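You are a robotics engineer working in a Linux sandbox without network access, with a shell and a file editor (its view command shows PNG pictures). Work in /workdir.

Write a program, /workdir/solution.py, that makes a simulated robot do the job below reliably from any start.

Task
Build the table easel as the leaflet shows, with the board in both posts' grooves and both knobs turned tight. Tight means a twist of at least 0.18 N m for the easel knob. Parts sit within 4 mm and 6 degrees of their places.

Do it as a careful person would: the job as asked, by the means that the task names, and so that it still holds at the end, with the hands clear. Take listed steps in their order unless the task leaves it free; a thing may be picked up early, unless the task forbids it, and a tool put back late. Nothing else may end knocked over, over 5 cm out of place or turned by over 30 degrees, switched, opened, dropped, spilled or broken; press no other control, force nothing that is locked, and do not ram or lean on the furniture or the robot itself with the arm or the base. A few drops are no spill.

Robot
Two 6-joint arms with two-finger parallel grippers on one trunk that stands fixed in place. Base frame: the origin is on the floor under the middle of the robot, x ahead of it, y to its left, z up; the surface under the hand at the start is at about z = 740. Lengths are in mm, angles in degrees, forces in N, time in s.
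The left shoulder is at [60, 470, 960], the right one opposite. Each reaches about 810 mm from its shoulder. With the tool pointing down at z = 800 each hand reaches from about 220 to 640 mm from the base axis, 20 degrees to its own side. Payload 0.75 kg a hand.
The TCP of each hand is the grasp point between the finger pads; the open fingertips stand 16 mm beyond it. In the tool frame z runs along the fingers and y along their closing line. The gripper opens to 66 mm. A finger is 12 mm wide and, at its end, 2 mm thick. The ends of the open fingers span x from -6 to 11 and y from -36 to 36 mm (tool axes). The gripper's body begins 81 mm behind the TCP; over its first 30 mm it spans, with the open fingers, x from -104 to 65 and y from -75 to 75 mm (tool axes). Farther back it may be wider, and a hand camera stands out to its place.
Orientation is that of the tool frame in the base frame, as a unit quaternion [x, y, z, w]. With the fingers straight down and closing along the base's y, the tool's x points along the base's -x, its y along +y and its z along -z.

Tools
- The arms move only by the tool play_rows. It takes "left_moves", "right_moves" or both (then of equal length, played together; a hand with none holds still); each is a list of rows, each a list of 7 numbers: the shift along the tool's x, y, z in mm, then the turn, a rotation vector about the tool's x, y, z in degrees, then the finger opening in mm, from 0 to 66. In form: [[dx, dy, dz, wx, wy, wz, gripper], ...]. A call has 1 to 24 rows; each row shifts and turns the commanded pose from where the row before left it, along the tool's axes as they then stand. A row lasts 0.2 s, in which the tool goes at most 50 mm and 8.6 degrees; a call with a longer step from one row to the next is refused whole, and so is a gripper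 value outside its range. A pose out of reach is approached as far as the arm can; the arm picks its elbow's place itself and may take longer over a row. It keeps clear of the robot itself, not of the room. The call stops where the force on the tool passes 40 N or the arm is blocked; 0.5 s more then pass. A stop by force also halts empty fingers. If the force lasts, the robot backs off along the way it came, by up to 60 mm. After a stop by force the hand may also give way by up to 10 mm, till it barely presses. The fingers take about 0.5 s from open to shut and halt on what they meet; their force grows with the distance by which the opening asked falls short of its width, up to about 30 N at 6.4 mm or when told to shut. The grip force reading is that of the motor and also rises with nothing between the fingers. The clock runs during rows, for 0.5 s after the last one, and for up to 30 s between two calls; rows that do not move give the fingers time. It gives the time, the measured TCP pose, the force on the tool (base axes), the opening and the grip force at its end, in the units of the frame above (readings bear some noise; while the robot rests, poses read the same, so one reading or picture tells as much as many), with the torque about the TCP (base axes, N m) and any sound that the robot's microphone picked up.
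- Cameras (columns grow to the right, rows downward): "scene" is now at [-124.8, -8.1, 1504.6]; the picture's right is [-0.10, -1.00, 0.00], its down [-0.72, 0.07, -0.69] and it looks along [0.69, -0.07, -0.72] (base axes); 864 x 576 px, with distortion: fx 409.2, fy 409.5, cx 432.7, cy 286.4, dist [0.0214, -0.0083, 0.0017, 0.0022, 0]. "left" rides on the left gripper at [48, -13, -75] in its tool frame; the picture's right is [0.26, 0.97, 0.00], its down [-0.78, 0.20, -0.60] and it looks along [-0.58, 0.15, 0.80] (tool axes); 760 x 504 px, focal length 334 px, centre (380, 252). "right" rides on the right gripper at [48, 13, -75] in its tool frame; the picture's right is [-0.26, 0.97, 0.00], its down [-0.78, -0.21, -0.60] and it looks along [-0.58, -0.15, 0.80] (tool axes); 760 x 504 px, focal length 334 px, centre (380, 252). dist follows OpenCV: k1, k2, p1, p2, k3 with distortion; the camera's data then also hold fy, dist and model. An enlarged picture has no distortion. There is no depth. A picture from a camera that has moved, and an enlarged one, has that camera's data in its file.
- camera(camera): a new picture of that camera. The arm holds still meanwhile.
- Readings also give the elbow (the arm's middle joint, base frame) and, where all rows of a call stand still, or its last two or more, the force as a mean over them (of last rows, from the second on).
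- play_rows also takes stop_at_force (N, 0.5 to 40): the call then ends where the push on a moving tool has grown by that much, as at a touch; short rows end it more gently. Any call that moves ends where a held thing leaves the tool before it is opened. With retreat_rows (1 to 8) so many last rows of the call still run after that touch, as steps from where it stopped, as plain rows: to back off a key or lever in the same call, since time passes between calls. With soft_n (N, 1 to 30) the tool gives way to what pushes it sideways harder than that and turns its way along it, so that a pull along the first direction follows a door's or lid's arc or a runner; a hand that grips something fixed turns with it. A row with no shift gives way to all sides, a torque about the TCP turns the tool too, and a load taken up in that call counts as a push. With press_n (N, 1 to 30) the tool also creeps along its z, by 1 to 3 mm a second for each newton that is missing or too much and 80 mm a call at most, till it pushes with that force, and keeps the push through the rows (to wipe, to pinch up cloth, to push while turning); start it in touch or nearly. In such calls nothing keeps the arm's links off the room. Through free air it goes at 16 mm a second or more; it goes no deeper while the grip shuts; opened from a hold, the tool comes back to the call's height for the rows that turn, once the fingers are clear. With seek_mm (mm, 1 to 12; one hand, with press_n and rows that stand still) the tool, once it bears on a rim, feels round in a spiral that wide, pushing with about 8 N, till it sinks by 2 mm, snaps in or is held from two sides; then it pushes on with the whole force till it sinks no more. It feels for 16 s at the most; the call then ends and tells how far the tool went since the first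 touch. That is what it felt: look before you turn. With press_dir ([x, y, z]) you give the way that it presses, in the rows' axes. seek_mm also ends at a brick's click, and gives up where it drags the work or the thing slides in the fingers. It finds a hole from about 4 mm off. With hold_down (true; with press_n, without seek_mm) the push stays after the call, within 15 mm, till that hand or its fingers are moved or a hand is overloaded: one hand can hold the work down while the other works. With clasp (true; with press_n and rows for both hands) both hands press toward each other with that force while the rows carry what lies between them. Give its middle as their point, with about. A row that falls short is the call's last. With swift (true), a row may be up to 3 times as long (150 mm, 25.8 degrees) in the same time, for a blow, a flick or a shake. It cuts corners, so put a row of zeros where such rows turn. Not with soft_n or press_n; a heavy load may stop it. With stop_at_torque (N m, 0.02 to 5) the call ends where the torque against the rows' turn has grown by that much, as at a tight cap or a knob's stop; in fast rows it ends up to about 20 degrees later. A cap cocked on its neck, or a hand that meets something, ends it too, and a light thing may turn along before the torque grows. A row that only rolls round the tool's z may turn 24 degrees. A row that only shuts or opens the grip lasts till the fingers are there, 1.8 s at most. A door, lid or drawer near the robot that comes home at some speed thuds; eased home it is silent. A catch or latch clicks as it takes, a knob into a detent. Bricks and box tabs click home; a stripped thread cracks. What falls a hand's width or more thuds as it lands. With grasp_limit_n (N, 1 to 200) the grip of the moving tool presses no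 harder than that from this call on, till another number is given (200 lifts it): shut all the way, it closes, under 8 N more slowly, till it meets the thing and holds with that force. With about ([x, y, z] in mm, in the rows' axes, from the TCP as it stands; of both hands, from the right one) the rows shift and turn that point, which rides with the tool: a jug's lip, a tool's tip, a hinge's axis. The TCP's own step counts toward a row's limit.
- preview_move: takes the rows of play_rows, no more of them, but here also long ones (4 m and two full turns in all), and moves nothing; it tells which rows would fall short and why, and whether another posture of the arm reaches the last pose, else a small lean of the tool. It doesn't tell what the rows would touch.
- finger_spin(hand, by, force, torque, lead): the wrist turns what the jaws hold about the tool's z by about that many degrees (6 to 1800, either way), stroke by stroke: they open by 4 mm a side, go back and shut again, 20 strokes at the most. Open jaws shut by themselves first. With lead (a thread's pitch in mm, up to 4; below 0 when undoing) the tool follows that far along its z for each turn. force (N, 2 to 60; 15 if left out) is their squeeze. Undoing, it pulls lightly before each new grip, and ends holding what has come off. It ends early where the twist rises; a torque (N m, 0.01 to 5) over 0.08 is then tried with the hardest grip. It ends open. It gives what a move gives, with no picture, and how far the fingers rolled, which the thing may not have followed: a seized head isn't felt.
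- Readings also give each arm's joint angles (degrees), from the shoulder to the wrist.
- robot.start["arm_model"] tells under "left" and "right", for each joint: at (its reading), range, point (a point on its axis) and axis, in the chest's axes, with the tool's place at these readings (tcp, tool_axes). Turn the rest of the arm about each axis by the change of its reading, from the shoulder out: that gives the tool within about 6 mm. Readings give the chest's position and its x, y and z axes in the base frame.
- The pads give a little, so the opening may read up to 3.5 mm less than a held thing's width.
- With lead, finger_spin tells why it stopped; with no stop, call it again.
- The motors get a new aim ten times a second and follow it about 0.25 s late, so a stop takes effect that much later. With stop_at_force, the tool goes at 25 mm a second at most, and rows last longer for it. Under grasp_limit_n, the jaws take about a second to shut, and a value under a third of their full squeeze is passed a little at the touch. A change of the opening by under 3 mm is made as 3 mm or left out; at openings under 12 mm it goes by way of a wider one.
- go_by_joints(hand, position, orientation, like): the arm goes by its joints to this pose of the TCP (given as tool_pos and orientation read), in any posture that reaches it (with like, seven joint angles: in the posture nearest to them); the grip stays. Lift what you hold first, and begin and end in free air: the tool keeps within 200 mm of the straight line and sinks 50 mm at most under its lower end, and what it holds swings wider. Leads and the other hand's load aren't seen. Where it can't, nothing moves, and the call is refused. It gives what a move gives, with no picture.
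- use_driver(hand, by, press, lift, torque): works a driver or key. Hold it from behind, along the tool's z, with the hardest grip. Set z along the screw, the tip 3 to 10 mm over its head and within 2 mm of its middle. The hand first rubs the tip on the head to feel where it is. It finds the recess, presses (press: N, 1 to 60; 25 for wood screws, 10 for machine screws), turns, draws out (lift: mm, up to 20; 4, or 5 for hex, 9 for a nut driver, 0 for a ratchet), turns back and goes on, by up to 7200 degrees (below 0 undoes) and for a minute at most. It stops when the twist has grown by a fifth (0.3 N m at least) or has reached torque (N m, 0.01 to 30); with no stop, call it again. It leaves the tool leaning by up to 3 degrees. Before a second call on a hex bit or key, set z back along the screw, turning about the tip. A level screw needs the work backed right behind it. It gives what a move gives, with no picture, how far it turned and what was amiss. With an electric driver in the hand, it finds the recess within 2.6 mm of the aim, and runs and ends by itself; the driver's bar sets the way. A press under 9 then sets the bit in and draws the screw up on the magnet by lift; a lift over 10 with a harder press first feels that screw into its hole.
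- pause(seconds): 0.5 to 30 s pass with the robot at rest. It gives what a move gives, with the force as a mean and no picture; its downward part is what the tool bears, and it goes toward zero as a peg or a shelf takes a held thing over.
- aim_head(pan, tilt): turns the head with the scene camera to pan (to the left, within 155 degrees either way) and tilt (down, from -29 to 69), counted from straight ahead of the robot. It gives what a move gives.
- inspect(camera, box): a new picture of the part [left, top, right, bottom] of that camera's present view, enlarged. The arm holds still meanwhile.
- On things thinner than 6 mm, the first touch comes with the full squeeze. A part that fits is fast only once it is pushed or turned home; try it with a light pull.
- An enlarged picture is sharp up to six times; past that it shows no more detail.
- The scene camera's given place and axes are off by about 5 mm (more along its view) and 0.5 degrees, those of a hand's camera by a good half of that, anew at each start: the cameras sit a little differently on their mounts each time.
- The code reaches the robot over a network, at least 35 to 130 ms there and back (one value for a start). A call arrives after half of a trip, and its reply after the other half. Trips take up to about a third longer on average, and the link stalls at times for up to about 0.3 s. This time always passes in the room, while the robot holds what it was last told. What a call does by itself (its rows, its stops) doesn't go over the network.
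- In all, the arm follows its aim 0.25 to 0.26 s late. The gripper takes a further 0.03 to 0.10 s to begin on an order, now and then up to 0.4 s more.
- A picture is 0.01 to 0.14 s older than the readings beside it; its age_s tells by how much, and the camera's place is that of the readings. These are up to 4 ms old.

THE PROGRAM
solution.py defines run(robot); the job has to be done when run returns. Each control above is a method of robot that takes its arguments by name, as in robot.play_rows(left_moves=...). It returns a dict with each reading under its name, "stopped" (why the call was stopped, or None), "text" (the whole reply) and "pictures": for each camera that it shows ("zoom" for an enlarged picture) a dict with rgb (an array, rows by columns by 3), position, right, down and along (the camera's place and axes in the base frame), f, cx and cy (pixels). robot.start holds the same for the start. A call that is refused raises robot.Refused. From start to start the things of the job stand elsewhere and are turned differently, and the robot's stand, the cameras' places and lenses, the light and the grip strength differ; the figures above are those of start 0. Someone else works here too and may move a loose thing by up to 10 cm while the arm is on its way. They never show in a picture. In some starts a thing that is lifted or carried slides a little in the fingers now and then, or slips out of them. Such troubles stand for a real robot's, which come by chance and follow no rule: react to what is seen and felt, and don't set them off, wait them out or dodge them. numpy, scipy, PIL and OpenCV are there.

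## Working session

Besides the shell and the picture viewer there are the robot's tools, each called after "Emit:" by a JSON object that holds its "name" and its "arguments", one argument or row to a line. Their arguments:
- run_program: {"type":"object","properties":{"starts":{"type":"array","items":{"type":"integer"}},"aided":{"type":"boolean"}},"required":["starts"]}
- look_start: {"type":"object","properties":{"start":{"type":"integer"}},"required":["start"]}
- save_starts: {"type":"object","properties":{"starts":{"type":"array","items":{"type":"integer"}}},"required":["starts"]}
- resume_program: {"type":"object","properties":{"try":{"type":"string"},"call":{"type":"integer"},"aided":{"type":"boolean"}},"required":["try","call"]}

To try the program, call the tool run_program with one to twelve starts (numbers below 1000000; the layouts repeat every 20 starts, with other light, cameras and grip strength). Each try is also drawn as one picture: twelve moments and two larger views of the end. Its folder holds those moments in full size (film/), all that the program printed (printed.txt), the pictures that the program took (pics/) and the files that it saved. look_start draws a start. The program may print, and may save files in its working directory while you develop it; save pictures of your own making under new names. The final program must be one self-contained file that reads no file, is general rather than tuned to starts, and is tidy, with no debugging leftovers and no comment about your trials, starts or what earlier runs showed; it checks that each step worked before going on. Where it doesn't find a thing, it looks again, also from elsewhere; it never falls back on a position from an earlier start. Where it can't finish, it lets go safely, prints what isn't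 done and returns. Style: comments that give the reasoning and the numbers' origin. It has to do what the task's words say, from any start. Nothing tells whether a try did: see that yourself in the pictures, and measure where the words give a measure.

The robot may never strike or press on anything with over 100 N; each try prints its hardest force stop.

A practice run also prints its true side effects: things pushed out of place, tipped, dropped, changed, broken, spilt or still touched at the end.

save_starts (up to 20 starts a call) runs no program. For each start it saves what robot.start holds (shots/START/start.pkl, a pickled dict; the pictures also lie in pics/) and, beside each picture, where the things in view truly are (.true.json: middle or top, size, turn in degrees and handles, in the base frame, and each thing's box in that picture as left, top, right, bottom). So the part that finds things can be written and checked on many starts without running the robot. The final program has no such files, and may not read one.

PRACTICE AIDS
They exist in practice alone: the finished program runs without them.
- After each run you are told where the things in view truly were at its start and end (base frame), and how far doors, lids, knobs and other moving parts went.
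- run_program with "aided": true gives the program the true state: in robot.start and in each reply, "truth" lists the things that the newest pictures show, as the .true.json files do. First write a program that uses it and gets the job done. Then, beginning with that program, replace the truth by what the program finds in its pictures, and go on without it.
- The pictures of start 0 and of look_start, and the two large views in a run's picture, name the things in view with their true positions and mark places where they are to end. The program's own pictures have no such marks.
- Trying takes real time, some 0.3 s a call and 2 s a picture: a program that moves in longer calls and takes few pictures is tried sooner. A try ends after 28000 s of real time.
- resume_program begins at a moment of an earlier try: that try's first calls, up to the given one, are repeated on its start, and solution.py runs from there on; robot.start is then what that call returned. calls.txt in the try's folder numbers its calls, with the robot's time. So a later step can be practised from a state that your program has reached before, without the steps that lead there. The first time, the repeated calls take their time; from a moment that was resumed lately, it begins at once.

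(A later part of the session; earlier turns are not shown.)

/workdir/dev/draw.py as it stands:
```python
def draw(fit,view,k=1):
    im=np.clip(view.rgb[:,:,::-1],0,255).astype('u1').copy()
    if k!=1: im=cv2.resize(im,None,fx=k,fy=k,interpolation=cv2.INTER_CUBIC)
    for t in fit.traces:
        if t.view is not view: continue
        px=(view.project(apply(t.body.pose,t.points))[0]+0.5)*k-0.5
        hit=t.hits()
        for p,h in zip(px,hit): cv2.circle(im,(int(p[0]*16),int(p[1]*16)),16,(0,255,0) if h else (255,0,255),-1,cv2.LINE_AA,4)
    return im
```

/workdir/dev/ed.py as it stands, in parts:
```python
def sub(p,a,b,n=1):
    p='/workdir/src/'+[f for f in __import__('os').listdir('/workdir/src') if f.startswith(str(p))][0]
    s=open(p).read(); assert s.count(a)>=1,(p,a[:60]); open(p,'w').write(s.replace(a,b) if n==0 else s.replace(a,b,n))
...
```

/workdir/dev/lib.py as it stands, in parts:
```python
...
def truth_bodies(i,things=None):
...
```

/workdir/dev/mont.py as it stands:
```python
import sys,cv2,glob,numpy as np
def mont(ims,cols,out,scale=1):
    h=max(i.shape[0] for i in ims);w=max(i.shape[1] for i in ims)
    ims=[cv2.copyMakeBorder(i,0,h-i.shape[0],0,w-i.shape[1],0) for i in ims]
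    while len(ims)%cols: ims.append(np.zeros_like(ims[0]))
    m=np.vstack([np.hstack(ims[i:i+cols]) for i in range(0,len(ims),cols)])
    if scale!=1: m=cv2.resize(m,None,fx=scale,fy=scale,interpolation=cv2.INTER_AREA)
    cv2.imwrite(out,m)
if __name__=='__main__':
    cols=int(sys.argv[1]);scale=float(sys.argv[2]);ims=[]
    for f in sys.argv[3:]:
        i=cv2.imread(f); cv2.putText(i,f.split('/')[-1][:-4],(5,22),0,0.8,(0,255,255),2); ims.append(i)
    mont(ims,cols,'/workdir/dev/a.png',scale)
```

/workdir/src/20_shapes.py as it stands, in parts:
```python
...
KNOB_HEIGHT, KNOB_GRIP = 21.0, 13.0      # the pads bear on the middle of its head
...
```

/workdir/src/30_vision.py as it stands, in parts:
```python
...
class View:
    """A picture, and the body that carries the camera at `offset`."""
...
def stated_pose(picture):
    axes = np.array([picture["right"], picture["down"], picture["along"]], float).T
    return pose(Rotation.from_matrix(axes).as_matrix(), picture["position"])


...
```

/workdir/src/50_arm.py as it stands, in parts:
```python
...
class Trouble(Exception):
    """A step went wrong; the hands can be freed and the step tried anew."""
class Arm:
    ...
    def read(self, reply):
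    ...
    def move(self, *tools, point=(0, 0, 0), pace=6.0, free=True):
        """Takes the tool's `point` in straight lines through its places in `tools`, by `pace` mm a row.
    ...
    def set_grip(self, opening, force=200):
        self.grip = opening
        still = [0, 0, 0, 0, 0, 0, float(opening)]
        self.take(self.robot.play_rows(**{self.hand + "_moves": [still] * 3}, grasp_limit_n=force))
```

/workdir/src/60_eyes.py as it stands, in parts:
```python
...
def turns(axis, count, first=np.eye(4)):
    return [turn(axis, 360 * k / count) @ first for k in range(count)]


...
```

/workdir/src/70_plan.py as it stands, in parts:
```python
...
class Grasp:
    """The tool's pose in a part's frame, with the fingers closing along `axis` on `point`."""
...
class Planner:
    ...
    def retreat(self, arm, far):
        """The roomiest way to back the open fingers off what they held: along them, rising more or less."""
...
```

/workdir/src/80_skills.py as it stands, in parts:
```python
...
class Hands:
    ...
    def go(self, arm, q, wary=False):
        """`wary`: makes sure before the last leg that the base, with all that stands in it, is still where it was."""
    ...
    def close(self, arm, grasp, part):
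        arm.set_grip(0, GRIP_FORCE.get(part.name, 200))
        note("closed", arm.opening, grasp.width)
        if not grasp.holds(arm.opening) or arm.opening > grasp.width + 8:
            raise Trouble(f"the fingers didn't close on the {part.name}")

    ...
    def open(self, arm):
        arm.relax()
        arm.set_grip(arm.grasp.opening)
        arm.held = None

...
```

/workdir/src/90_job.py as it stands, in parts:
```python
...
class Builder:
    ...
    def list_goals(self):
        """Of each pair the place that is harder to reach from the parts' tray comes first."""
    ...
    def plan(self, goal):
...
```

```bash
cd /workdir; cat src/80_skills.py src/90_job.py
```

```text
# ---------------------------------------------------------------------------
# Skills: taking a part, setting it into its place, and moving the base.
# ---------------------------------------------------------------------------

GRIP_FORCE = dict(roll=16, cup=9)      # paper and thin plastic; all else takes the full squeeze
PUSH_FORCE = dict(post=8, fork=8, rail=6, knob=4, board=4, roll=3, cup=3)
# The task asks for 0.18 N m. The rest covers the reading's noise and the share of friction that grows with the load;
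# the pads would slip from about 0.35 N m on.
TIGHT_TWIST = 0.26


class Hands:
    def __init__(self, room):
        self.room, self.planner = room, Planner(room)

    # -- through free air

    def go(self, arm, q, wary=False):
        """`wary`: makes sure before the last leg that the base, with all that stands in it, is still where it was."""
        *vias, last = self.planner.way(arm, q)
        for via in vias:
            arm.jump(via)
        if wary and not self.room.stands(self.room.base, [self.room.scene_view(corners(self.room.base))]):
            raise Trouble("the base has moved")
        arm.jump(last)

    def go_to(self, arm, tool, near):
        q = arm.posture(tool, near, 1.0)
        if q is None:
            raise Trouble(f"the {arm.hand} arm doesn't reach")
        self.go(arm, q, wary=True)

    def home(self, arm):
        """Beside the table's corner, clear of the other arm and of the scene camera's view."""
        return arm.postures(frame(-Z, -X, (250, 520 * arm.side, 1050)))[0]

    def park(self, arm):
        if np.abs(arm.q - self.home(arm)).max() > 8:
            self.go(arm, self.home(arm))

    def calibrate(self, arm):
        """Looks at the things on the table with the wrist bent and rolled in several ways, from so high
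        that the readings' errors do no harm."""
        target = middle(self.room.base) + (0, 120 * arm.side, 0)
        for tilt, swing, roll in ((0, 0, 0), (35, -50, 0), (35, 20, 60), (25, 70, -60)):
            rotation = turn(Z, -35 * arm.side + swing * arm.side) @ turn(Y, -tilt) @ frame(-Z, -X) @ turn(Z, roll)
            sight = (rotation @ arm.camera.local)[:3, 2]
            tool = shift(*target - 220 * unit(sight * (1, 1, 0)) * (1 + sight[2])) @ shift(0, 0, 210) @ rotation
            found = arm.postures(tool, 5)
            if found:
                self.go(arm, min(found, key=strain))
                self.room.look([arm])

    def look_around(self):
        """What the head doesn't see may lie behind something. The hands' cameras look from above it all."""
        room = self.room
        for arm in room.arms:
            for x, y, swing in ((330, 90, -60), (480, 170, -50), (330, 330, 0), (520, 380, 0), (400, 560, 40)):
                found = arm.postures(shift(x, y * arm.side, 1080) @ turn(Z, swing * arm.side) @ turn(Y, -25) @ frame(-Z, -X), 5)
                if found and room.missing() and not arm.held:
                    self.go(arm, min(found, key=strain))
                    view = room.hand_view(arm)
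                    room.complete(view, lambda points: view)
            self.park(arm)

    # -- taking

    def pick(self, plan, rise):
        arm, part, grasp = plan.arm, plan.part, plan.grasp
        arm.set_grip(grasp.opening)
        self.go_to(arm, grasp.approach(part.pose)[0], plan.start)
        part.loosen((2, 2, 0.5), (0.3, 0.3, 1.5))
        for step in (1, 2):
            self.room.look([arm], [corners(part)], [part])
            tools = grasp.approach(part.pose)
            arm.move(tools[step], pace=4, free=step == 1)
        if not isinstance(grasp, Scoop):
            arm.settle(tools[2], [PINCH], 1.3, 2)
        note("at grasp", difference(arm.tool.pose, tools[2]))
        self.close(arm, grasp, part)
        if isinstance(grasp, Scoop):
            part.pose = arm.tool.pose @ inverse(grasp.local)
        arm.origin = part.pose, rise + grasp.extra_rise, arm.q
        part.attach(arm.tool)
        part.allow((0.4, 0.3, 0.4), (0.5, 0.5, 0.5), grasp.point)
        part.guesses, arm.held, arm.grasp = [], part, grasp
        arm.move(shift(0, 0, rise + grasp.extra_rise) @ arm.tool.pose, free=False)
        self.check_hold(arm, [corners(part)], 1.5)
        note("lifted", arm.opening, difference(part.local, inverse(grasp.local), grasp.point))

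    def close(self, arm, grasp, part):
        arm.set_grip(0, GRIP_FORCE.get(part.name, 200))
        note("closed", arm.opening, grasp.width)
        if not grasp.holds(arm.opening) or arm.opening > grasp.width + 8:
            raise Trouble(f"the fingers didn't close on the {part.name}")

    def check_hold(self, arm, spots, slide, *wanted):
        """Looks how the part lies in the fingers. They keep it centred and square between them,
        but along the pads it may have slid by some `slide` mm, and swung."""
        part, grasp = arm.held, arm.grasp
        if not grasp.holds(arm.opening):
            raise Trouble(f"the {part.name} has left the fingers")
        point, axis = apply(part.local, grasp.point), part.local[:3, :3] @ grasp.axis
        part.local = shift(0, -point[1]) @ turn(np.cross(axis, Y), angle_between(axis, Y), point) @ part.local
        # A knob is held by its middle, so it doesn't swing; and its squat outline would tell a swing poorly.
        part.loosen(slide * np.array([1, 0.3, 1]), slide * np.array([0.2, 0.2, 1] if part.name == "knob" else [0.4, 2, 0.2]))
        self.room.look([arm], spots, [part, *wanted])

    # -- setting in

    def carry(self, arm, goal):
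        """To above the goal, in the best way for the part as it now lies in the hand."""
        arm.grasp.local = inverse(arm.held.local)
        plan = self.planner.transfer(arm.held, None, 0, goal)
        if not plan:
            raise Trouble(f"the {arm.hand} hand can't bring the {arm.held.name} there as it holds it")
        self.go_to(arm, shift(0, 0, goal.hover) @ plan.end @ arm.grasp.local, plan.arrival)

    def tool_for(self, arm, goal, height):
        """The tool's pose that holds the part so high over its place."""
        return shift(0, 0, height) @ goal.nearest(arm.held.pose) @ inverse(arm.held.local)

    def tips(self, arm, goal):
        """The held part's tips in the tool's axes."""
        return apply(inverse(arm.tool.pose), goal.tips_of(arm.held.pose))

    def watch(self, arm, goal, slide):
        spot = np.r_[goal.tips_of(arm.held.pose), goal.marks() + goal.depth * Z]
        self.check_hold(arm, [spot], slide, *goal.supports())
        note("   seen", goal.miss(arm.held.pose).ravel(), difference(arm.held.pose, goal.nearest(arm.held.pose))[3:])

    def height(self, arm, goal):
        return goal.miss(arm.held.pose)[:, 2].max()

    def go_over(self, arm, goal, height, free=False):
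        arm.move(self.tool_for(arm, goal, height), point=self.tips(arm, goal).mean(0), pace=4, free=free)

    def press(self, arm, goal, shake):
        arm.press(self.tips(arm, goal).mean(0), np.linspace(0, PUSH_FORCE[goal.kind], 20 if shake else 10), shake)
        note("   pressed", goal.miss(arm.held.pose).ravel())

    def lean_in(self, arm, goal, signs, tilt):
        tools, corner = self.planner.leaning(arm, goal, signs, tilt)
        arm.move(tools[0], point=corner, pace=5)
        self.watch(arm, goal, 0.5)
        tools, corner = self.planner.leaning(arm, goal, signs, tilt)
        arm.settle(tools[1], [corner], 1.2, 3)
        note("   leaning", goal.nearest(arm.held.pose)[:2, :3] @ signs, tilt, apply(arm.tool.pose, corner) - apply(tools[1], corner))
        arm.move(*tools[2:], point=corner, pace=2, free=False)

    def drop_in(self, arm, goal, aside):
        """Lines the tips up just over the rim and lowers them."""
        self.go_over(arm, goal, goal.depth + 6, True)
        self.watch(arm, goal, 0.5)
        tips = self.tips(arm, goal)
        arm.settle(shift(*aside) @ self.tool_for(arm, goal, goal.depth + 2.5), tips, 0.65, 6)
        note("   settled", goal.miss(arm.held.pose).ravel())
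        if goal.depth:
            arm.nudge(shift(*aside) @ self.tool_for(arm, goal, goal.depth - 3), tips, free=False)

    def enter(self, arm, goal):
        """Gets the part started in its place. The arm is too soft to slide it about on the rim,
        so where it lands there it is lifted and lined up anew, in one way or the other by turns."""
        self.watch(arm, goal, 1.5)
        self.carry_on(arm, goal)
        leanings = self.planner.leanings(arm, goal)
        for attempt in range(10):
            if leanings and attempt % 3 < 2:
                self.lean_in(arm, goal, *leanings[attempt // 2 % len(leanings)])
            else:       # from the fourth try on the aim wanders, in case the pictures mislead
                self.drop_in(arm, goal, turn(Z, 137 * attempt)[:3, 0] * 0.25 * max(0, attempt - 2))
            note("   pushed", attempt, goal.miss(arm.held.pose).ravel())
            if not goal.depth:
                return
            if goal.depth - 5 < self.height(arm, goal) < goal.depth + 1.5:
                self.press(arm, goal, 0)
            if self.height(arm, goal) < goal.depth - goal.bite / 2:
                self.watch(arm, goal, 0.7)
                if self.height(arm, goal) < goal.depth - goal.bite and np.abs(goal.miss(arm.held.pose)[:, :2]).max() < 3:
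                    return
            arm.move(shift(0, 0, goal.depth + 9 - goal.miss(arm.held.pose)[:, 2].min()) @ arm.tool.pose, pace=4, free=False)
            self.watch(arm, goal, 1)
        raise Trouble(f"the {arm.held.name} doesn't go in")

    def carry_on(self, arm, goal):
        """If the part has swung in the fingers on its way, the hand needs other room than was planned."""
        distance, angle = gap(self.tool_for(arm, goal, goal.hover), arm.tool.pose)
        if distance > 12 or angle > 4:
            self.carry(arm, goal)
            self.watch(arm, goal, 1)
        if goal.kind == "board":        # it has 2.6 mm to spare on either side between the studs
            arm.settle(self.tool_for(arm, goal, goal.hover - 3), self.tips(arm, goal), 1.2, 4)

    def slide_home(self, arm, goal):
        """In short pushes, so that a jam builds up little force: the arm gives a mm for each 0.75 N.
        What sticks is pressed and shaken."""
        stalls = 0
        while stalls < 4 and (height := self.height(arm, goal)) > 1.2 + 0.4 * stalls:
            if stalls % 2:
                self.press(arm, goal, stalls)
            else:
                self.go_over(arm, goal, max(height - 22, 0) - 3)
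                note("   slid", goal.miss(arm.held.pose).ravel())
            if height - self.height(arm, goal) < 2:
                stalls += 1
                self.watch(arm, goal, 1)
            elif goal.depth > 50:
                stalls = 0
                self.watch(arm, goal, 0.7)

    def open(self, arm):
        arm.relax()
        arm.set_grip(arm.grasp.opening)
        arm.held = None

    def let_go(self, arm, goal):
        part = arm.held
        self.open(arm)
        part.attach(self.room.base)
        part.guesses = [part.local]
        part.pose = goal.nearest(part.pose)
        part.allow(0.25, 0.3, apply(inverse(part.pose), goal.marks().mean(0)))
        part.loosen(0.8, 1.2)
        arm.move(self.planner.retreat(arm, arm.grasp.standoff), pace=5, free=False)
        self.room.look([arm], [corners(part)], [part])
        part.guesses = []
        note("END", part.name, goal.miss(part.pose).ravel(), difference(part.pose, goal.nearest(part.pose))[3:])

    def put_back(self, arm):
        """Lays the part down as it lay when it was gripped."""
        part, (where, rise, near) = arm.held, arm.origin
        tool = where @ inverse(part.local)
        self.go_to(arm, shift(0, 0, rise) @ tool, near)
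        arm.move(tool, pace=4, free=False)
        self.open(arm)
        self.room.lay(part)
        part.loosen((2, 2, 1), (1, 1, 2))
        arm.move(self.planner.retreat(arm, arm.grasp.standoff), pace=5, free=False)

    # -- screwing

    def tighten(self, goal):
        """Screws a knob down stroke by stroke. Turned blindly, it would seat faster than the arm can stop, so
        the last 1.5 mm that the pictures show go in short turns, after each of which the twist is read.
        It counts as tight when, down on the rail, it has borne the full twist in two separate grips."""
        knob = goal.part
        arm, q = self.planner.spinning(knob)
        arm.set_grip(54)
        self.go(arm, q, wary=True)
        self.centre(arm, goal, 2)
        frictions, borne = [], 0
        for stroke in range(16):
            arm.set_grip(0)
            if arm.opening < 29:
                raise Trouble("the fingers didn't close on the knob")
            height = THREAD_LENGTH + goal.miss(knob.pose)[0, 2]
            twist = self.stroke(arm, 0 if borne else (height - 1.5) * 360, np.median(frictions or [0.08]), borne)
            note("   spun", stroke, round(height, 1), round(twist, 2), round(arm.q[5]), arm.opening)
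            arm.relax()
            arm.set_grip(54)
            borne = borne + 1 if twist > TIGHT_TWIST else 0
            if borne == 2:
                break
            if arm.q[5] > 0:
                frictions.append(-arm.roll(-STROKE - arm.q[5]))
            self.centre(arm, goal, 0.7)
        arm.move(shift(0, 0, SPIN_STANDOFF) @ arm.tool.pose, free=False)
        self.room.look([arm], [corners(knob)], [knob])
        height = THREAD_LENGTH + goal.miss(knob.pose)[0, 2]
        note("TIGHT", borne, round(height, 1), np.round(frictions, 2))
        if borne < 2 or height > 2:
            raise Trouble("the knob isn't tight on the rail")
        goal.tight = True

    def centre(self, arm, goal, doubt):
        """Looks at a knob and brings the open fingers round it."""
        knob = goal.part
        knob.loosen((doubt, doubt, 1), (0.3, 0.3, 15))
        self.room.look([arm], [corners(knob)], [knob])
        tool = spin_pose(knob, arm.tool.pose[:3, 0])
        if gap(tool, arm.tool.pose)[0] > 10:
            arm.move(tool, pace=4)
            return self.centre(arm, goal, 0.7) if doubt > 1 else None
        arm.settle(tool, [PINCH], 1.0, 3)

    def stroke(self, arm, blind, friction, gently):
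        """Rolls on till the wrist's travel ends, the twist is enough, or the knob starts to leave the pads,
        which then close further. The twist grows by about 0.02 N m a degree once the knob has seated."""
        twist, width = 0.0, arm.opening
        while arm.q[5] < STROKE - 3 and twist <= TIGHT_TWIST and arm.opening > width - 0.8:
            step = 2.5 if gently or twist > 0.12 else max(blind, 12)
            step = min(step, STROKE - arm.q[5])
            twist, blind = arm.roll(step, PUSH_FORCE["knob"] - 1) - friction, blind - step
            note("      rolled", round(step, 1), round(twist, 2), arm.opening)
            gently = gently and twist > 0.03
        return twist

    # -- moving the base

    def drag(self, base, path):
        """Slides the base along a path, held at its two ends, as far as one grasp allows."""
        arms = self.room.arms
        while not (plan := self.planner.drag(base, path)):
            path = path[:len(path) * 2 // 3]
            if len(path) < 2:
                raise Trouble("the hands can't both reach the base")
        walls, runs, postures = zip(*plan)
        for arm, wall, (first, *_) in zip(arms, walls, postures):
            arm.set_grip(wall.opening)
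            self.go(arm, first)
        base.loosen((2, 2, 0), (0, 0, 1))
        self.room.look(arms, [corners(base)], [base])
        if gap(base.pose, path[0])[0] > 6:
            raise Trouble("the base has moved")
        for arm, tools in zip(arms, runs):
            arm.move(base.pose @ inverse(path[0]) @ tools[1], pace=5, free=False)
        try:
            for arm, wall in zip(arms, walls):
                self.close(arm, wall, base)
            self.pull(base, path, walls, [tools[1:-1] for tools in runs])
        finally:
            for arm, wall in zip(arms, walls):
                arm.relax()
                arm.set_grip(wall.opening)
            for arm in arms:
                arm.move(arm.tool.pose @ shift(0, 0, -STANDOFF), free=False)
            base.loosen((3, 3, 0), (0, 0, 2))
        self.room.look(arms, [corners(base)], [base])
        note("base", base.pose[:2, 3], heading(base.pose[:3, 0]), "wanted", path[-1][:2, 3], heading(path[-1][:3, 0]))

    def pull(self, base, path, walls, runs):
        """The soft joints trail under the base's friction, so each hand adds a level force that grows with
        what the base trailed, up to 8 N, and takes 1.5 N of its weight."""
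        arms = self.room.arms

        def pads():
            return np.array([apply(arm.tool.pose, PINCH) for arm in arms])

        holds, forces = apply(inverse(base.pose), pads()), np.zeros((2, 3))
        for k in [*range(1, len(path)), len(path) - 1]:
            spots, moves = apply(path[k], holds), {}
            for arm, tools, spot, force in zip(arms, runs, spots, forces):
                q = arm.posture(pose(tools[k][:3, :3], spot) @ shift(*-PINCH), arm.q)
                if q is None:
                    raise Trouble("the hands can't both reach the base")
                aim = arm.aim_for(q, q - arm.q) + arm.lead(q, force + 1.5 * Z)
                moves[arm.hand + "_moves"] = arm.rows(np.linspace(arm.aim, aim, 7)[1:])
            reply = self.room.robot.play_rows(**moves)
            for arm in arms:
                arm.read(reply)
                arm.aim = None if reply["stopped"] else arm.aim
            if not all(wall.holds(arm.opening) for arm, wall in zip(arms, walls)):
                return
            swung = turn(Z, heading(pads()[1] - pads()[0]) - heading(holds[1] - holds[0]))
            base.pose = shift(*(pads().mean(0) - apply(swung, holds.mean(0)))[:2], BASE_TOP) @ swung
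            forces = 0.9 * forces + 0.2 * (spots - apply(base.pose, holds))
            forces /= np.maximum(1, np.linalg.norm(forces, axis=1, keepdims=True) / 8)
            note("   dragged", k, (pads() - spots).ravel().round(), forces[:, :2].ravel().round(1), *[np.round(reply[h + "_wrist_force"]) for h in SIDE], arms[0].opening, arms[1].opening)
            if reply["stopped"]:
                return

# ---------------------------------------------------------------------------
# The job, in the leaflet's order.
# ---------------------------------------------------------------------------

class PostTops:
    """A frame midway between the two posts' tops, with x toward the right one. The posts have some play
    in their sockets, and board and rail have to meet them where they stand."""

    def __init__(self, goals):
        self.goals = goals

    @property
    def pose(self):
        left, right = (apply(goal.part.pose if goal.part else goal.poses()[0], (0, 0, POST_LENGTH)) for goal in self.goals)
        return frame(Z, right - left, (left + right) / 2)


class Builder:
    def __init__(self, robot):
        self.room = Room(robot)
        self.hands = Hands(self.room)
        self.planner = self.hands.planner
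        self.goals, self.current = [], None

    @property
    def base(self):
        return self.room.base

    def prepare(self):
        room = self.room
        for arm in room.arms:
            room.fit_camera(arm)
            arm.jump(self.hands.home(arm))
        room.face_table()
        room.take_stock()
        if room.missing():
            self.hands.look_around()
        if not room.all("base") or len(room.all("tray")) < 2:
            raise Trouble("the base or a tray isn't to be seen")
        for arm in room.arms:
            self.hands.calibrate(arm)
            self.hands.park(arm)
        self.list_goals()

    def list_goals(self):
        """Of each pair the place that is harder to reach from the parts' tray comes first."""
        base, sides = self.base, dict(left=-1, right=1)
        forks = [Goal(f"{side} fork", "fork", base, shift(sides[side] * FORK_X, FORK_Y, -SLOT_DEPTH) @ turn(Z, 90),
                      SLOT_DEPTH, alike=turns(Z, 2)) for side in ("right", "left")]
        roll = Goal("paper roll", "roll", base, shift(0, FORK_Y, NOTCH_FLOOR + 5 - SLOT_DEPTH) @ turn(Y, 90), 18,
                    [(0, 0, -FORK_X), (0, 0, FORK_X)], [a @ b for a in turns(Z, 12) for b in turns(X, 2)], forks)
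        posts = [Goal(f"{side} post", "post", base, shift(s * POST_X, 0, -SOCKET_DEPTH) @ turn(Z, 90 + 90 * s),
                      SOCKET_DEPTH) for side, s in sides.items()]
        tops, groove = PostTops(posts), POST_LENGTH - SOCKET_DEPTH
        board = Goal("board", "board", tops, shift(0, 0, BOARD_HEIGHT / 2 - groove), groove,
                     [(s * BOARD_WIDTH / 2, 0, -BOARD_HEIGHT / 2) for s in (-1, 1)],
                     [a @ b for a in turns(Z, 2) for b in turns(X, 2)], posts)
        rail = Goal("rail", "rail", tops, shift(0, 0, RAIL_THICKNESS / 2), STUD_LENGTH,
                    [(s * POST_X, 0, -RAIL_THICKNESS / 2) for s in (-1, 1)],
                    [a @ b for a in turns(Z, 2) for b in turns(X, 2)], posts)
        knobs = [Goal(f"{side} knob", "knob", tops, shift(s * POST_X, 0, RAIL_THICKNESS + THREAD_LENGTH),
                      STUD_LENGTH - RAIL_THICKNESS - THREAD_LENGTH, alike=turns(Z, 12), under=[*posts, rail])
                 for side, s in sides.items()]
        cups = [Goal(f"{side} cup", "cup", base, shift(sides[side] * CUP_X, CUP_Y, -RECESS_DEPTH), RECESS_DEPTH,
                     alike=turns(Z, 16)) for side in ("right", "left")]
        self.goals = [*forks, roll, *posts, board, rail, *knobs, *cups]

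    # -- the base

    def base_path(self):
        """Both studs are in reach of a hand from above only if the base lies across, near the table's edge.
        It is turned midway between the trays, by a quarter turn or so at a time, with its corners on the table."""
        right, left = sorted((corners(tray)[:, 1] for tray in self.room.all("tray")), key=np.mean)
        between, spare = (right.max() + left.min()) / 2, max(0, (left.min() - right.max()) / 2 - 138)
        place = shift(self.room.area()[0][0] + 92, np.clip(0, between - spare, between + spare), BASE_TOP) @ turn(Z, -90)
        distance, angle = gap(place, self.base.pose)
        if distance < 22 and angle < 8:
            return None
        marks = [self.base.pose]
        if angle > 25:
            now = heading(self.base.pose[:3, 0])
            rest = wrap(-90 - now)
            pivot = shift(max(self.room.area()[0][0] + 140, 375), between, BASE_TOP)
            marks += [pivot @ turn(Z, now), pivot @ turn(Z, now + (rest if angle < 110 else rest / 2))]
        if angle < 110:
            marks.append(place)
        path = marks[:1]
        for a, b in zip(marks, marks[1:]):
            count = int(np.dot(gap(a, b), (1, 1.7)) / 16) + 1      # a recess goes 1.7 mm for each degree
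            path += [blend(a, b, k / count) for k in range(1, count + 1)]
        return path

    # -- the parts

    def survey(self):
        """Clears the view, finds what has moved, and notes which places are filled."""
        for arm in self.room.arms:
            self.hands.park(arm)
        self.room.review()
        if self.room.missing():
            self.hands.look_around()
        for goal in self.goals:     # a part that was found right once is given up only when it is clearly out of place
            if goal.part not in self.room.things or not goal.met_by(goal.part, 2):
                goal.part = next((part for part in self.loose(goal.kind)
                                  if goal.met_by(part) and not self.room.holder(part)), None)
                if goal.part:
                    goal.part.attach(self.base)
        checkpoint(self)

    def loose(self, kind):
        return [part for part in self.room.all(kind) if all(part is not goal.part for goal in self.goals)]

    def sunk(self, part):
        """How deep a part is in one of the places for its kind, whichever way it is turned there."""
        misses = [(goal, goal.miss(part.pose)) for goal in self.goals if goal.kind == part.name]
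        return max([0] + [goal.depth - miss[:, 2].min() for goal, miss in misses if np.abs(miss[:, :2]).max() < 6])

    def rise(self, part):
        """How far a part has to be lifted to be free."""
        return max(30, self.sunk(part) + HOVER)

    def stations(self, goal):
        """Places where a part can be put down to be taken anew, by the other hand or from another side."""
        if goal.kind == "post":
            return [Goal("socket", "post", self.base, goal.local @ spin, goal.depth) for spin in turns(Z, 4)[1:]]
        if goal.kind == "fork":
            return [other for other in self.goals if other.kind == "fork" and other is not goal and not other.part]
        if goal.kind == "knob":
            return [Goal("rail's top", "knob", goal.parent, shift(x, 0, RAIL_THICKNESS), 0, alike=turns(Z, 12),
                         under=goal.under) for x in (-70, -45, -20)]
        return []

    def plan(self, goal):
        loose = self.loose(goal.kind)

        def last_leg(part, start, rise):
            return self.planner.transfer(part, start, rise, goal)

        plans = [plan for plan in (last_leg(part, part.pose, self.rise(part)) for part in loose) if plan]
        for station in self.stations(goal) if not plans else ():
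            for part in loose:
                first = self.planner.transfer(part, part.pose, self.rise(part), station)
                second = first and last_leg(part, first.end, max(30, station.depth + HOVER))
                if second:
                    plans.append(first._replace(cost=first.cost + second.cost))
        if not plans:
            raise Trouble(f"no hand can bring a {goal.kind} to its place")
        plan = min(plans, key=lambda plan: plan.cost)
        note("PLAN", goal.title, "->", plan.goal.title, round(plan.cost, 1), plan.arm.hand, plan.grasp.point, plan.start.round(), plan.arrival.round())
        return plan

    def advance(self, goal, failures):
        """One step toward filling a place. After a failure, a part that is still in a hand is taken on to where
        it was bound; after two in a row it is put back, to be taken anew."""
        hands = self.hands
        holder = next((arm for arm in self.room.arms if arm.held), None)
        if holder and failures % 2 == 0 and holder.origin:
            return hands.put_back(holder)
        if not holder:
            if any(goal in other.under and other.part for other in self.goals) and not goal.part:
                raise Trouble("other parts are in its way")
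            path = goal.kind != "cup" and failures < 5 and self.base_path()
            if path:
                return hands.drag(self.base, path)
            if goal.part:
                return hands.tighten(goal)
            self.current = self.plan(goal)
            hands.pick(self.current, self.rise(self.current.part))
        arm, place = self.current.arm, self.current.goal
        hands.carry(arm, place)
        hands.enter(arm, place)
        hands.slide_home(arm, place)
        hands.let_go(arm, place)

    def recover(self):
        """Frees the hands after a step went wrong. A part that is still held is lifted clear."""
        for arm in self.room.arms:
            part = arm.held
            arm.jump(arm.q)
            if part:
                arm.set_grip(0, GRIP_FORCE.get(part.name, 200))
            if part and arm.grasp.holds(arm.opening):
                arm.move(shift(0, 0, self.rise(part)) @ arm.tool.pose, free=False)
            elif part or arm.grip == 0:
                if part:        # it may have dropped into its place, or back to where it lay
                    self.room.lay(part)
                    part.guesses = [self.current.goal.nearest(part.pose), arm.origin[0]]
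                arm.held = None
                arm.set_grip(self.current.grasp.opening)
                arm.move(self.planner.retreat(arm, self.current.grasp.standoff), free=False)

    def attempt(self, step, *arguments):
        try:
            step(*arguments)
            return True
        except Trouble as trouble:
            note("TROUBLE", step.__name__, trouble)
            self.trouble = trouble
            return False

    def build(self):
        """Each place gets a dozen steps. The leaflet's order is binding, so the work ends at one that stays empty."""
        any(self.attempt(self.prepare) for _ in range(3))
        steps, failures = Counter(), Counter()
        while (goal := next((goal for goal in self.goals if not goal.done), None)) and steps[goal] < 12 and failures[goal] < 7:
            steps[goal] += 1
            self.planner.whim = 2.0 * failures[goal]
            if not self.attempt(self.advance, goal, failures[goal]):
                failures[goal] += 1
                self.attempt(self.recover)
            self.attempt(self.survey)
        print("not done:", [goal.title for goal in self.goals if not goal.done])


def run(robot):
    Builder(robot).build()
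```

```bash
cd /workdir; cat dev/t13.py dev/e9.py dev/logger.py dev/build.sh dev/ed.py dev/brief.py; ls dev runs | head -120
```

```text
exec(open('/workdir/dev/lib.py').read())
import time
note=lambda *a:print("    ",*a[1:7],end="") if a[0]=="PLAN" else None
checkpoint=trace_fit=lambda *a:None
class R: pass
def mock(i):
    r=R(); r.start=pickle.load(open(f'/workdir/shots/{i}/start.pkl','rb')); B=Builder(r); room=B.room
    for a in room.arms:
        a.camera.local=inverse(forward(a.side,a.q))@stated_pose(r.start['pictures'][a.hand]); a.q=B.hands.home(a); a.update_bodies()
    room.things=truth_bodies(i); B.list_goals(); return B
def dry(i):
    B=mock(i); room=B.room; P=B.planner; print('start',i)
    if room.missing(): print('   missing',room.missing()); return
    while (path:=B.base_path()):
        t=time.time()
        while not P.drag(B.base,path): path=path[:len(path)*2//3]; assert len(path)>1
        B.base.pose=path[-1]; print('    drag %.1fs'%(time.time()-t),len(path),path[-1][:2,3])
    for g in B.goals:
        while not g.part:
            t=time.time()
            try: p=B.plan(g)
            except Trouble as e:
                print('   FAIL',g.title,e); part=[x for x in room.all(g.kind) if all(x is not o.part for o in B.goals)][0]; part.pose=g.poses()[0]; g.part=part; break
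            t1=time.time(); a=p.arm; a.opening=p.grasp.opening; n=[]
            try:
                n.append(len(P.way(a,p.start))); tools=p.grasp.approach(p.part.pose); tools.append(shift(0,0,B.rise(p.part))@tools[-1]); a.q=a.trace(tools,p.start)[-1]; a.opening=p.grasp.width; a.update_bodies()
                p.part.parent=a.tool; p.part.local=inverse(p.grasp.local); a.held=p.part
                n.append(len(P.way(a,p.arrival))); a.held=None; p.part.parent=None; p.part.local=p.end
                a.q=a.trace(P.setting(p.end@p.grasp.local,p.goal,p.grasp),p.arrival)[-1]; a.opening=p.grasp.opening; a.update_bodies()
                n.append(len(P.way(a,B.hands.home(a))))
            except Trouble as e: print('   FAIL way',n,e)
            a.held=None; p.part.parent=None; p.part.local=p.end; a.q=B.hands.home(a); a.update_bodies()
            print('         plan %.1fs ways %.1fs'%(t1-t,time.time()-t1),n,'z',(p.end@p.grasp.local)[:3,2])
            if p.goal is g: g.part=p.part
if __name__=='__main__':
  for i in map(int,sys.argv[1:]): dry(i)
def experiment(B):
    lg=B.list_goals
    def short():
        lg(); B.goals=[g for g in B.goals if g.kind in('post','rail','knob')]
    B.list_goals=short; B.build()

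# ---- development only: record every call ----
import pickle as _pk, sys as _sys, time as _tm, base64 as _b64, traceback as _tb
np.set_printoptions(precision=2,suppress=True,linewidth=220,legacy='1.25')
class _Rec:
    def __init__(s,robot):
        s._r=robot; s.Refused=robot.Refused; s.start=robot.start; s._f=open('log.pkl','wb'); s.n=_N0; s._put('start',{},robot.start)
    def _put(s,n,k,r):
        if isinstance(r,dict): r={**r,'pictures':{c:{a:b for a,b in p.items() if a!='rgb'} for c,p in r.get('pictures',{}).items()}}
        _pk.dump((n,k,r),s._f); s._f.flush()
    def __getattr__(s,n):
        def call(**k):
            s.n+=1
            try: r=getattr(s._r,n)(**k)
            except s.Refused as e:
                s.n-=1; note('REFUSED',n,str(e)[:200]); raise
            s._put(n,k,r)
            if r.get('stopped'): note('STOPPED',n,r['stopped'])
            if 'sound' in r and r['sound']: note('SOUND',r['sound'])
            return r
        return call
_vi=View.__init__; _fi=Fit.__init__
def _v(s,picture,carrier,offset=np.eye(4),balance=(1,1,1)):
    _vi(s,picture,carrier,offset,balance); s._d=(int(np.asarray(picture['rgb'])[::8,::8].sum()),{a:b for a,b in picture.items() if a!='rgb'},offset,balance)
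def _f(s,views,subjects,free,others=()):
    s._d=(list(views),list(subjects),list(others),[b.doubt for b in free]); _fi(s,views,subjects,free,others)
View.__init__=_v; Fit.__init__=_f; _ff=None
def trace_fit(fit,tag=''):
    global _ff
    _ff=_ff or open('fits.pkl','wb'); views,subjects,others,doubts=fit._d
    B=list(dict.fromkeys(x for b in subjects+others+fit.free+[v.carrier for v in views] for x in b.lineage())); ix=lambda l:[B.index(b) for b in l]
    _pk.dump(dict(n=_rec.n,tag=tag,views=[(*v._d,B.index(v.carrier)) for v in views],subjects=ix(subjects),others=ix(others),free=ix(fit.free),doubts=doubts,starts=fit.starts,
        bodies=[(b.name,float(b.shape.middle[1] if b.name=='finger' else -b.shape.solids[3].middle[1]) if b.name in('finger','tool') else 0,b.local,B.index(b.parent) if b.parent else None,b.pivot) for b in B]),_ff); _ff.flush()
    note('      fit',tag,' '.join('%s %.2f'%(b.name,fit.firmness(b)) for b in dict.fromkeys(t.body for t in fit.traces) if fit.lengths([b])[1]>20 and fit.firmness(b)<0.65),'|',*[fit.moved(b) for b in fit.free if b.name in('tool','head')])
def checkpoint(B):
    R=B.room; T=R.things; ix=lambda t:T.index(t) if t in T else None
    d=dict(n=_rec.n,things=[(t.name,t.local if t.parent in T else t.pose,ix(t.parent),t.play,t.pivot) for t in T],head=R.head.local,goals=[ix(g.part) for g in B.goals],
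           arms=[{k:getattr(a,k) for k in('errors','covariance','trails','balance','grip','aim','q')}|dict(cam=a.camera.local) for a in R.arms])
    _pk.dump(d,open('ck%03d.pkl'%_rec.n,'wb')); note('CHECKPOINT')
def restore(robot):
    B=Builder(robot); R=B.room; d=_pk.loads(_b64.b64decode(_CK)); R.head.local=d['head']
    for a,s in zip(R.arms,d['arms']):
        a.camera.local=s.pop('cam'); a.__dict__.update(s); a.update_bodies()
    R.things=[Body(n,SHAPES[n],l) for n,l,*_ in d['things']]
    for t,(n,l,p,play,pivot) in zip(R.things,d['things']): t.parent=None if p is None else R.things[p]; t.play=t.doubt=play; t.pivot=pivot
    R.face_table(); B.list_goals()
    for g,k in zip(B.goals,d['goals']): g.part=None if k is None else R.things[k]
    return B
_run=run
def run(robot):
    global _out,_rec,note
    _rec=_Rec(robot); _out=open('notes.txt','w'); t0=_tm.time()
    def note(*a): print('[%d]'%_rec.n,*a,file=_out,flush=True)
    try:
        if 'experiment' in globals(): experiment(restore(_rec) if _CK else Builder(_rec))
        elif _CK: restore(_rec).build()
        else: _run(_rec)
    except Exception as e:
        note(_tb.format_exc()); print('CRASH',repr(e)[:200])
    finally: print('calls %d wall %.0f s'%(_rec.n,_tm.time()-t0))
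#!/bin/bash
# build.sh [experiment file or -] [checkpoint file]
cd /workdir
{ cat src/[0-9]*.py; [ -n "$1" ] && [ "$1" != - ] && cat $1
  if [ -n "$2" ]; then echo "_CK='$(base64 -w0 $2)'"; echo "_N0=$(basename $2 .pkl | sed 's/ck0*//')"; else echo "_CK=None;_N0=0"; fi
  cat dev/logger.py; } > solution.py
python3 -c "import runpy; runpy.run_path('solution.py')"
def sub(p,a,b,n=1):
    p='/workdir/src/'+[f for f in __import__('os').listdir('/workdir/src') if f.startswith(str(p))][0]
    s=open(p).read(); assert s.count(a)>=1,(p,a[:60]); open(p,'w').write(s.replace(a,b) if n==0 else s.replace(a,b,n))
def between(p,a,b,new):
    p='/workdir/src/'+[f for f in __import__('os').listdir('/workdir/src') if f.startswith(str(p))][0]
    s=open(p).read(); i=s.index(a); j=s.index(b,i) if b else len(s); open(p,'w').write(s[:i]+new+s[j:])
"""brief.py RUNDIR... : one line per transfer"""
import sys,re
for d in sys.argv[1:]:
    print('==',d); out=''
    for l in open(f'/workdir/runs/{d}/notes.txt'):
        m=re.match(r'\[(\d+)\]\s+(\S+)\s*(.*)',l)
        if not m: out+='\n'+l.rstrip()[:150] if ('Error' in l or 'Trouble' in l or ', in ' in l) else ''; continue
        n,k,rest=m.groups(); V=[[float(x) for x in g.split()] for g in re.findall(r'\[([-\d.\se+]+)\]',rest)]
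        if k=='PLAN': out+='\n[%s] %s:'%(n,rest.split('[')[0].strip())
        elif k=='leaning': out+=' L'
        elif k=='settled': out+=' S'
        elif k in('pushed',): out+='%.0f'%max(V[0][2::3])
        elif k=='pressed': out+=' p%.0f'%max(V[0][2::3])
        elif k=='slid': out+=' s%.0f'%max(V[0][2::3])
        elif k=='END': out+=' END %s %.0f°'%(np.round(V[0],1).tolist() if 0 else '%.1f/%.1f'%(max(abs(x) for i,x in enumerate(V[0]) if i%3!=2),max(V[0][2::3])),max(map(abs,V[1])))
        elif k=='refind': out+=' {%s %s}'%tuple(rest.split()[:2])
        elif k in('TROUBLE','STOPPED','SOUND','lost','found','TIGHT','spun'): out+=' <%s %s %s>'%(n,k,rest[:130])
        elif k=='base': out+='\n[%s] base %s'%(n,re.sub(r'(\.\d)\d+',r'\1',rest))
    print(out.strip())
dev:
a.png
all0.png
all1.png
b.png
brief.py
build.sh
cal.pkl
chk.py
col.py
d_board.png
d_cup.png
d_knob.png
d_post.png
d_rail.png
d_roll.png
d_tray.png
dims.py
draw.py
e1.py
e2.py
e3.py
e4.py
e5.py
e6.py
e7.py
e8.py
e9.py
ed.py
fits.py
goals.py
kn.py
lay.py
lib.py
logger.py
mont.py
o1.txt
o2.txt
r2.py
rect.py
src_v0
src_v1
t1.py
t10.py
t11.py
t12.py
t13.py
t14.py
t15.py
t16.py
t17.py
t18.py
t19.py
t2.py
t20.py
t21.py
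t22.py
t23.py
t3.py
t4.py
t5.py
t6.py
t7.py
t8.py
t9.py
tr.py

runs:
002_start0
003_start0
004_start0
005_start7
006_start0
007_start0
007_start2
007_start9
008_start0
009_start0
010_start0
011_start0
011_start16
011_start8
012_start15
012_start5
013_start0
013_start1
013_start12
013_start8
014_start0
014_start1
014_start12
014_start8
015_start0
016_start0
016_start7
016_start8
017_start0
017_start2
017_start27
017_start9
018_start20
018_start23
018_start29
018_start34
019_start23
019_start25
019_start29
019_start34
```

```bash
cd /workdir; cat dev/lib.py | head -60; cat dev/kn.py; python3 - <<'E'
import re
s=open('dev/t13.py').read()
s=s.replace("room.things=truth_bodies(i); B.list_goals()","room.things=truth_bodies(i); p=r.start['pictures']['scene']; room.whole=View(p,room.head,stated_pose(p)); B.list_goals()")
open('dev/t13.py','w').write(s)
E
time python3 -u dev/t13.py 0 3 2>&1 | cut -c1-220
```

```text
import glob, json, pickle, sys, os
import numpy as np, cv2
np.set_printoptions(precision=2,suppress=True,linewidth=200)
for _f in sorted(glob.glob('/workdir/src/[0-9]*.py')): exec(compile(open(_f).read(),_f,'exec'))
sys.path.insert(0,'/workdir/dev')
from mont import mont
def loadpic(p):
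    c=json.load(open(p+'.json')); c['rgb']=cv2.imread(p+'.png')[:,:,::-1]; return c
exec(open('/workdir/dev/draw.py').read())
def truth_bodies(i,things=None):
    T=things or json.load(open(f'/workdir/shots/{i}/pics/000_scene.true.json'))['things']; out=[]
    ry=[t['yaw'] for t in T if t['name']=='paper roll'][0]
    for t in T:
        n=t['name'].split()[-1]
        if n not in SHAPES: continue
        sh=SHAPES[n]; mid=(sh.corners.min(0)+sh.corners.max(0))/2
        if n=='tray': t={**t,'yaw':t['yaw']+90,'centre':[*t['centre'][:2],748]}
        yaw=t['yaw']; R={'fork':turn(X,-90),'board':turn(X,-90),'roll':turn(Y,90),'post':turn(Y,90)@turn(Z,180)}.get(n,np.eye(4))
        if n=='post': yaw=ry
        out.append(Body(n,SHAPES[n],shift(*t['centre'])@turn(Z,yaw)@R@shift(*-mid)))
    return out
def rundir(n=None):
    return sorted(glob.glob('/workdir/runs/*'))[-1] if n is None else glob.glob('/workdir/runs/%03d_*'%int(n))[0]
def readlog(d):
    f=open(glob.glob(d+'/**/log.pkl',recursive=True)[0],'rb'); L=[]
    while True:
        try: L.append(pickle.load(f))
        except EOFError: return L
def callpic(d,k): return loadpic(glob.glob(d+'/pics/%03d_*.png'%k)[0][:-4])
"""kn.py RUN from to: knob truth"""
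exec(open('/workdir/dev/lib.py').read())
L=readlog('runs/'+sys.argv[1]); a,b=map(int,sys.argv[2:4])
for i,(n,k,r) in enumerate(L):
    if a<=i<=b and n=='inspect' and 'truth' in r:
        T=r['truth']; T=T['things'] if isinstance(T,dict) else T
        print(i,*['%s %s %d/%d'%(t['name'].split()[-1],[int(v) for v in t['centre']],t['yaw'],t['tilt']) for t in T if ('knob' in t['name'] and t['centre'][2]>900) or t['name'].split()[-1] in('base','rail')])
start 0
    drag 1.4s 7 [344.43 -61.85]
     right fork -> right fork 10.8 left [ 0.   -3.28 46.  ]         plan 2.1s ways 15.3s [3, 2, 1] z [-0.   -0.82 -0.57]
     left fork -> left fork 5.5 left [ 0.   -2.59 46.  ]         plan 0.9s ways 2.2s [1, 3, 2] z [-0.   -0.97 -0.26]
     paper roll -> paper roll 2.0 right [0. 0. 0.]         plan 0.6s ways 1.3s [1, 2, 1] z [-0. -0. -1.]
     left post -> left post 6.2 right [  0.   0. 100.]         plan 1.0s ways 3.3s [1, 3, 2] z [-0.    0.98 -0.17]
     right post -> socket 7.9 right [  0.   0. 100.]         plan 4.2s ways 3.8s [2, 3, 2] z [ 0.    0.98 -0.17]
     right post -> right post 1.2 right [  0.   0. 124.]         plan 1.1s ways 1.1s [2, 2, 2] z [ 0.  0. -1.]
     board -> board 26.3 left [ 20.95   0.   -68.29]         plan 2.4s ways 5.4s [2, 2, 2] z [ 0.   -0.59 -0.81]
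     rail -> rail 5.0 right [0.  0.  1.5]         plan 0.3s ways 2.9s [1, 3, 1] z [ 0.  0. -1.]
     left knob -> left knob 2.5 right [ 0.  0. 13.]         plan 5.0s ways 2.1s [1, 2, 2] z [ 0.3   0.17 -0.94]
     right knob -> right knob 0.0 right [ 0.  0. 13.]         plan 0.7s ways 1.2s [1, 2, 1] z [ 0.  0. -1.]
     right cup -> right cup 9.5 left [ 0.  0. 38.]         plan 20.7s ways 26.9s [2, 4, 3] z [ 0.45 -0.45 -0.77]
     left cup -> left cup 4.6 left [ 0.  0. 38.]         plan 23.2s ways 7.0s [1, 4, 3] z [ 0.34 -0.   -0.94]
start 3
    drag 0.8s 13 [395.27  10.74]
    drag 1.7s 16 [347.27   0.  ]
     right fork -> right fork 7.5 left [ 0.   -3.28 46.  ]         plan 2.1s ways 19.8s [2, 2, 1] z [-0.   -0.82 -0.57]
     left fork -> left fork 5.9 left [ 0.   -2.85 46.  ]         plan 1.1s ways 2.3s [1, 3, 2] z [-0.   -0.94 -0.34]
     paper roll -> paper roll 2.5 right [0. 0. 0.]         plan 0.7s ways 1.1s [1, 2, 1] z [-0.    0.17 -0.98]
     left post -> left post 4.6 right [  0.   0. 136.]         plan 1.4s ways 8.7s [1, 3, 2] z [-0.    0.98 -0.17]
     right post -> socket 6.0 right [  0.   0. 148.]         plan 2.8s ways 15.1s [1, 4, 1] z [ 0.  1. -0.]
     right post -> right post 1.2 right [  0.   0. 124.]         plan 1.1s ways 1.3s [2, 2, 2] z [ 0.  0. -1.]
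     board -> board 17.1 left [ -5.45   0.   -67.31]         plan 2.8s ways 5.2s [2, 3, 2] z [ 0.   -0.45 -0.89]
     rail -> rail 5.7 right [0.   0.   2.28]         plan 0.5s ways 2.0s [2, 2, 1] z [-0.    0.17 -0.98]
     left knob -> left knob 4.2 right [ 0.  0. 13.]         plan 3.7s ways 2.0s [1, 3, 1] z [ 0.    0.5  -0.87]
     right knob -> right knob 0.3 right [ 0.  0. 13.]         plan 0.8s ways 1.1s [1, 2, 1] z [ 0.  0. -1.]
     right cup -> right cup 7.4 left [ 0.  0. 38.]         plan 34.5s ways 4.2s [1, 3, 3] z [ 0.34 -0.   -0.94]
     left cup -> left cup 4.7 left [ 0.  0. 38.]         plan 26.7s ways 6.9s [1, 4, 3] z [ 0.34 -0.   -0.94]
real	4m47.297s
user	4m47.204s
sys	0m0.060s
```

```bash
cd /workdir; python3 - <<'E'
exec(open('dev/ed.py').read())
sub(80,"""        arm, part, grasp = plan.arm, plan.part, plan.grasp
        arm.set_grip(grasp.opening)
""","""        arm, part, grasp = plan.arm, plan.part, plan.grasp
        arm.grasp = grasp
        arm.set_grip(grasp.opening)
""")
sub(80,"part.guesses, arm.held, arm.grasp = [], part, grasp","part.guesses, arm.held = [], part")
sub(80,"""        arm.set_grip(54)
        self.go(arm, q, wary=True)
""","""        arm.grasp = Grasp((0, 0, KNOB_GRIP), Y, -Z, 33, spare=21)
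        arm.set_grip(arm.grasp.opening)
        self.go(arm, q, wary=True)
""")
sub(80,"""            arm.set_grip(0)
            if arm.opening < 29:
                raise Trouble("the fingers didn't close on the knob")
""","""            self.close(arm, arm.grasp, knob)
""")
sub(80,"""            arm.set_grip(54)
            borne""","""            arm.set_grip(arm.grasp.opening)
            borne""")
sub(80,"""            arm.set_grip(wall.opening)
            self.go(arm, first)
""","""            arm.grasp = wall
            arm.set_grip(wall.opening)
            self.go(arm, first)
""")
sub(90,"""                arm.set_grip(self.current.grasp.opening)
                arm.move(self.planner.retreat(arm, self.current.grasp.standoff), free=False)
""","""                arm.set_grip(arm.grasp.opening)
                arm.move(self.planner.retreat(arm, arm.grasp.standoff), free=False)
""")
sub(90,"""                    [a @ b for a in turns(Z, 2) for b in turns(X, 2)], posts)
        knobs""","""                    [a @ b for a in turns(Z, 2) for b in turns(X, 2)], [*posts, board])
        knobs""")
E
dev/build.sh -
```

```text
(no output)
```

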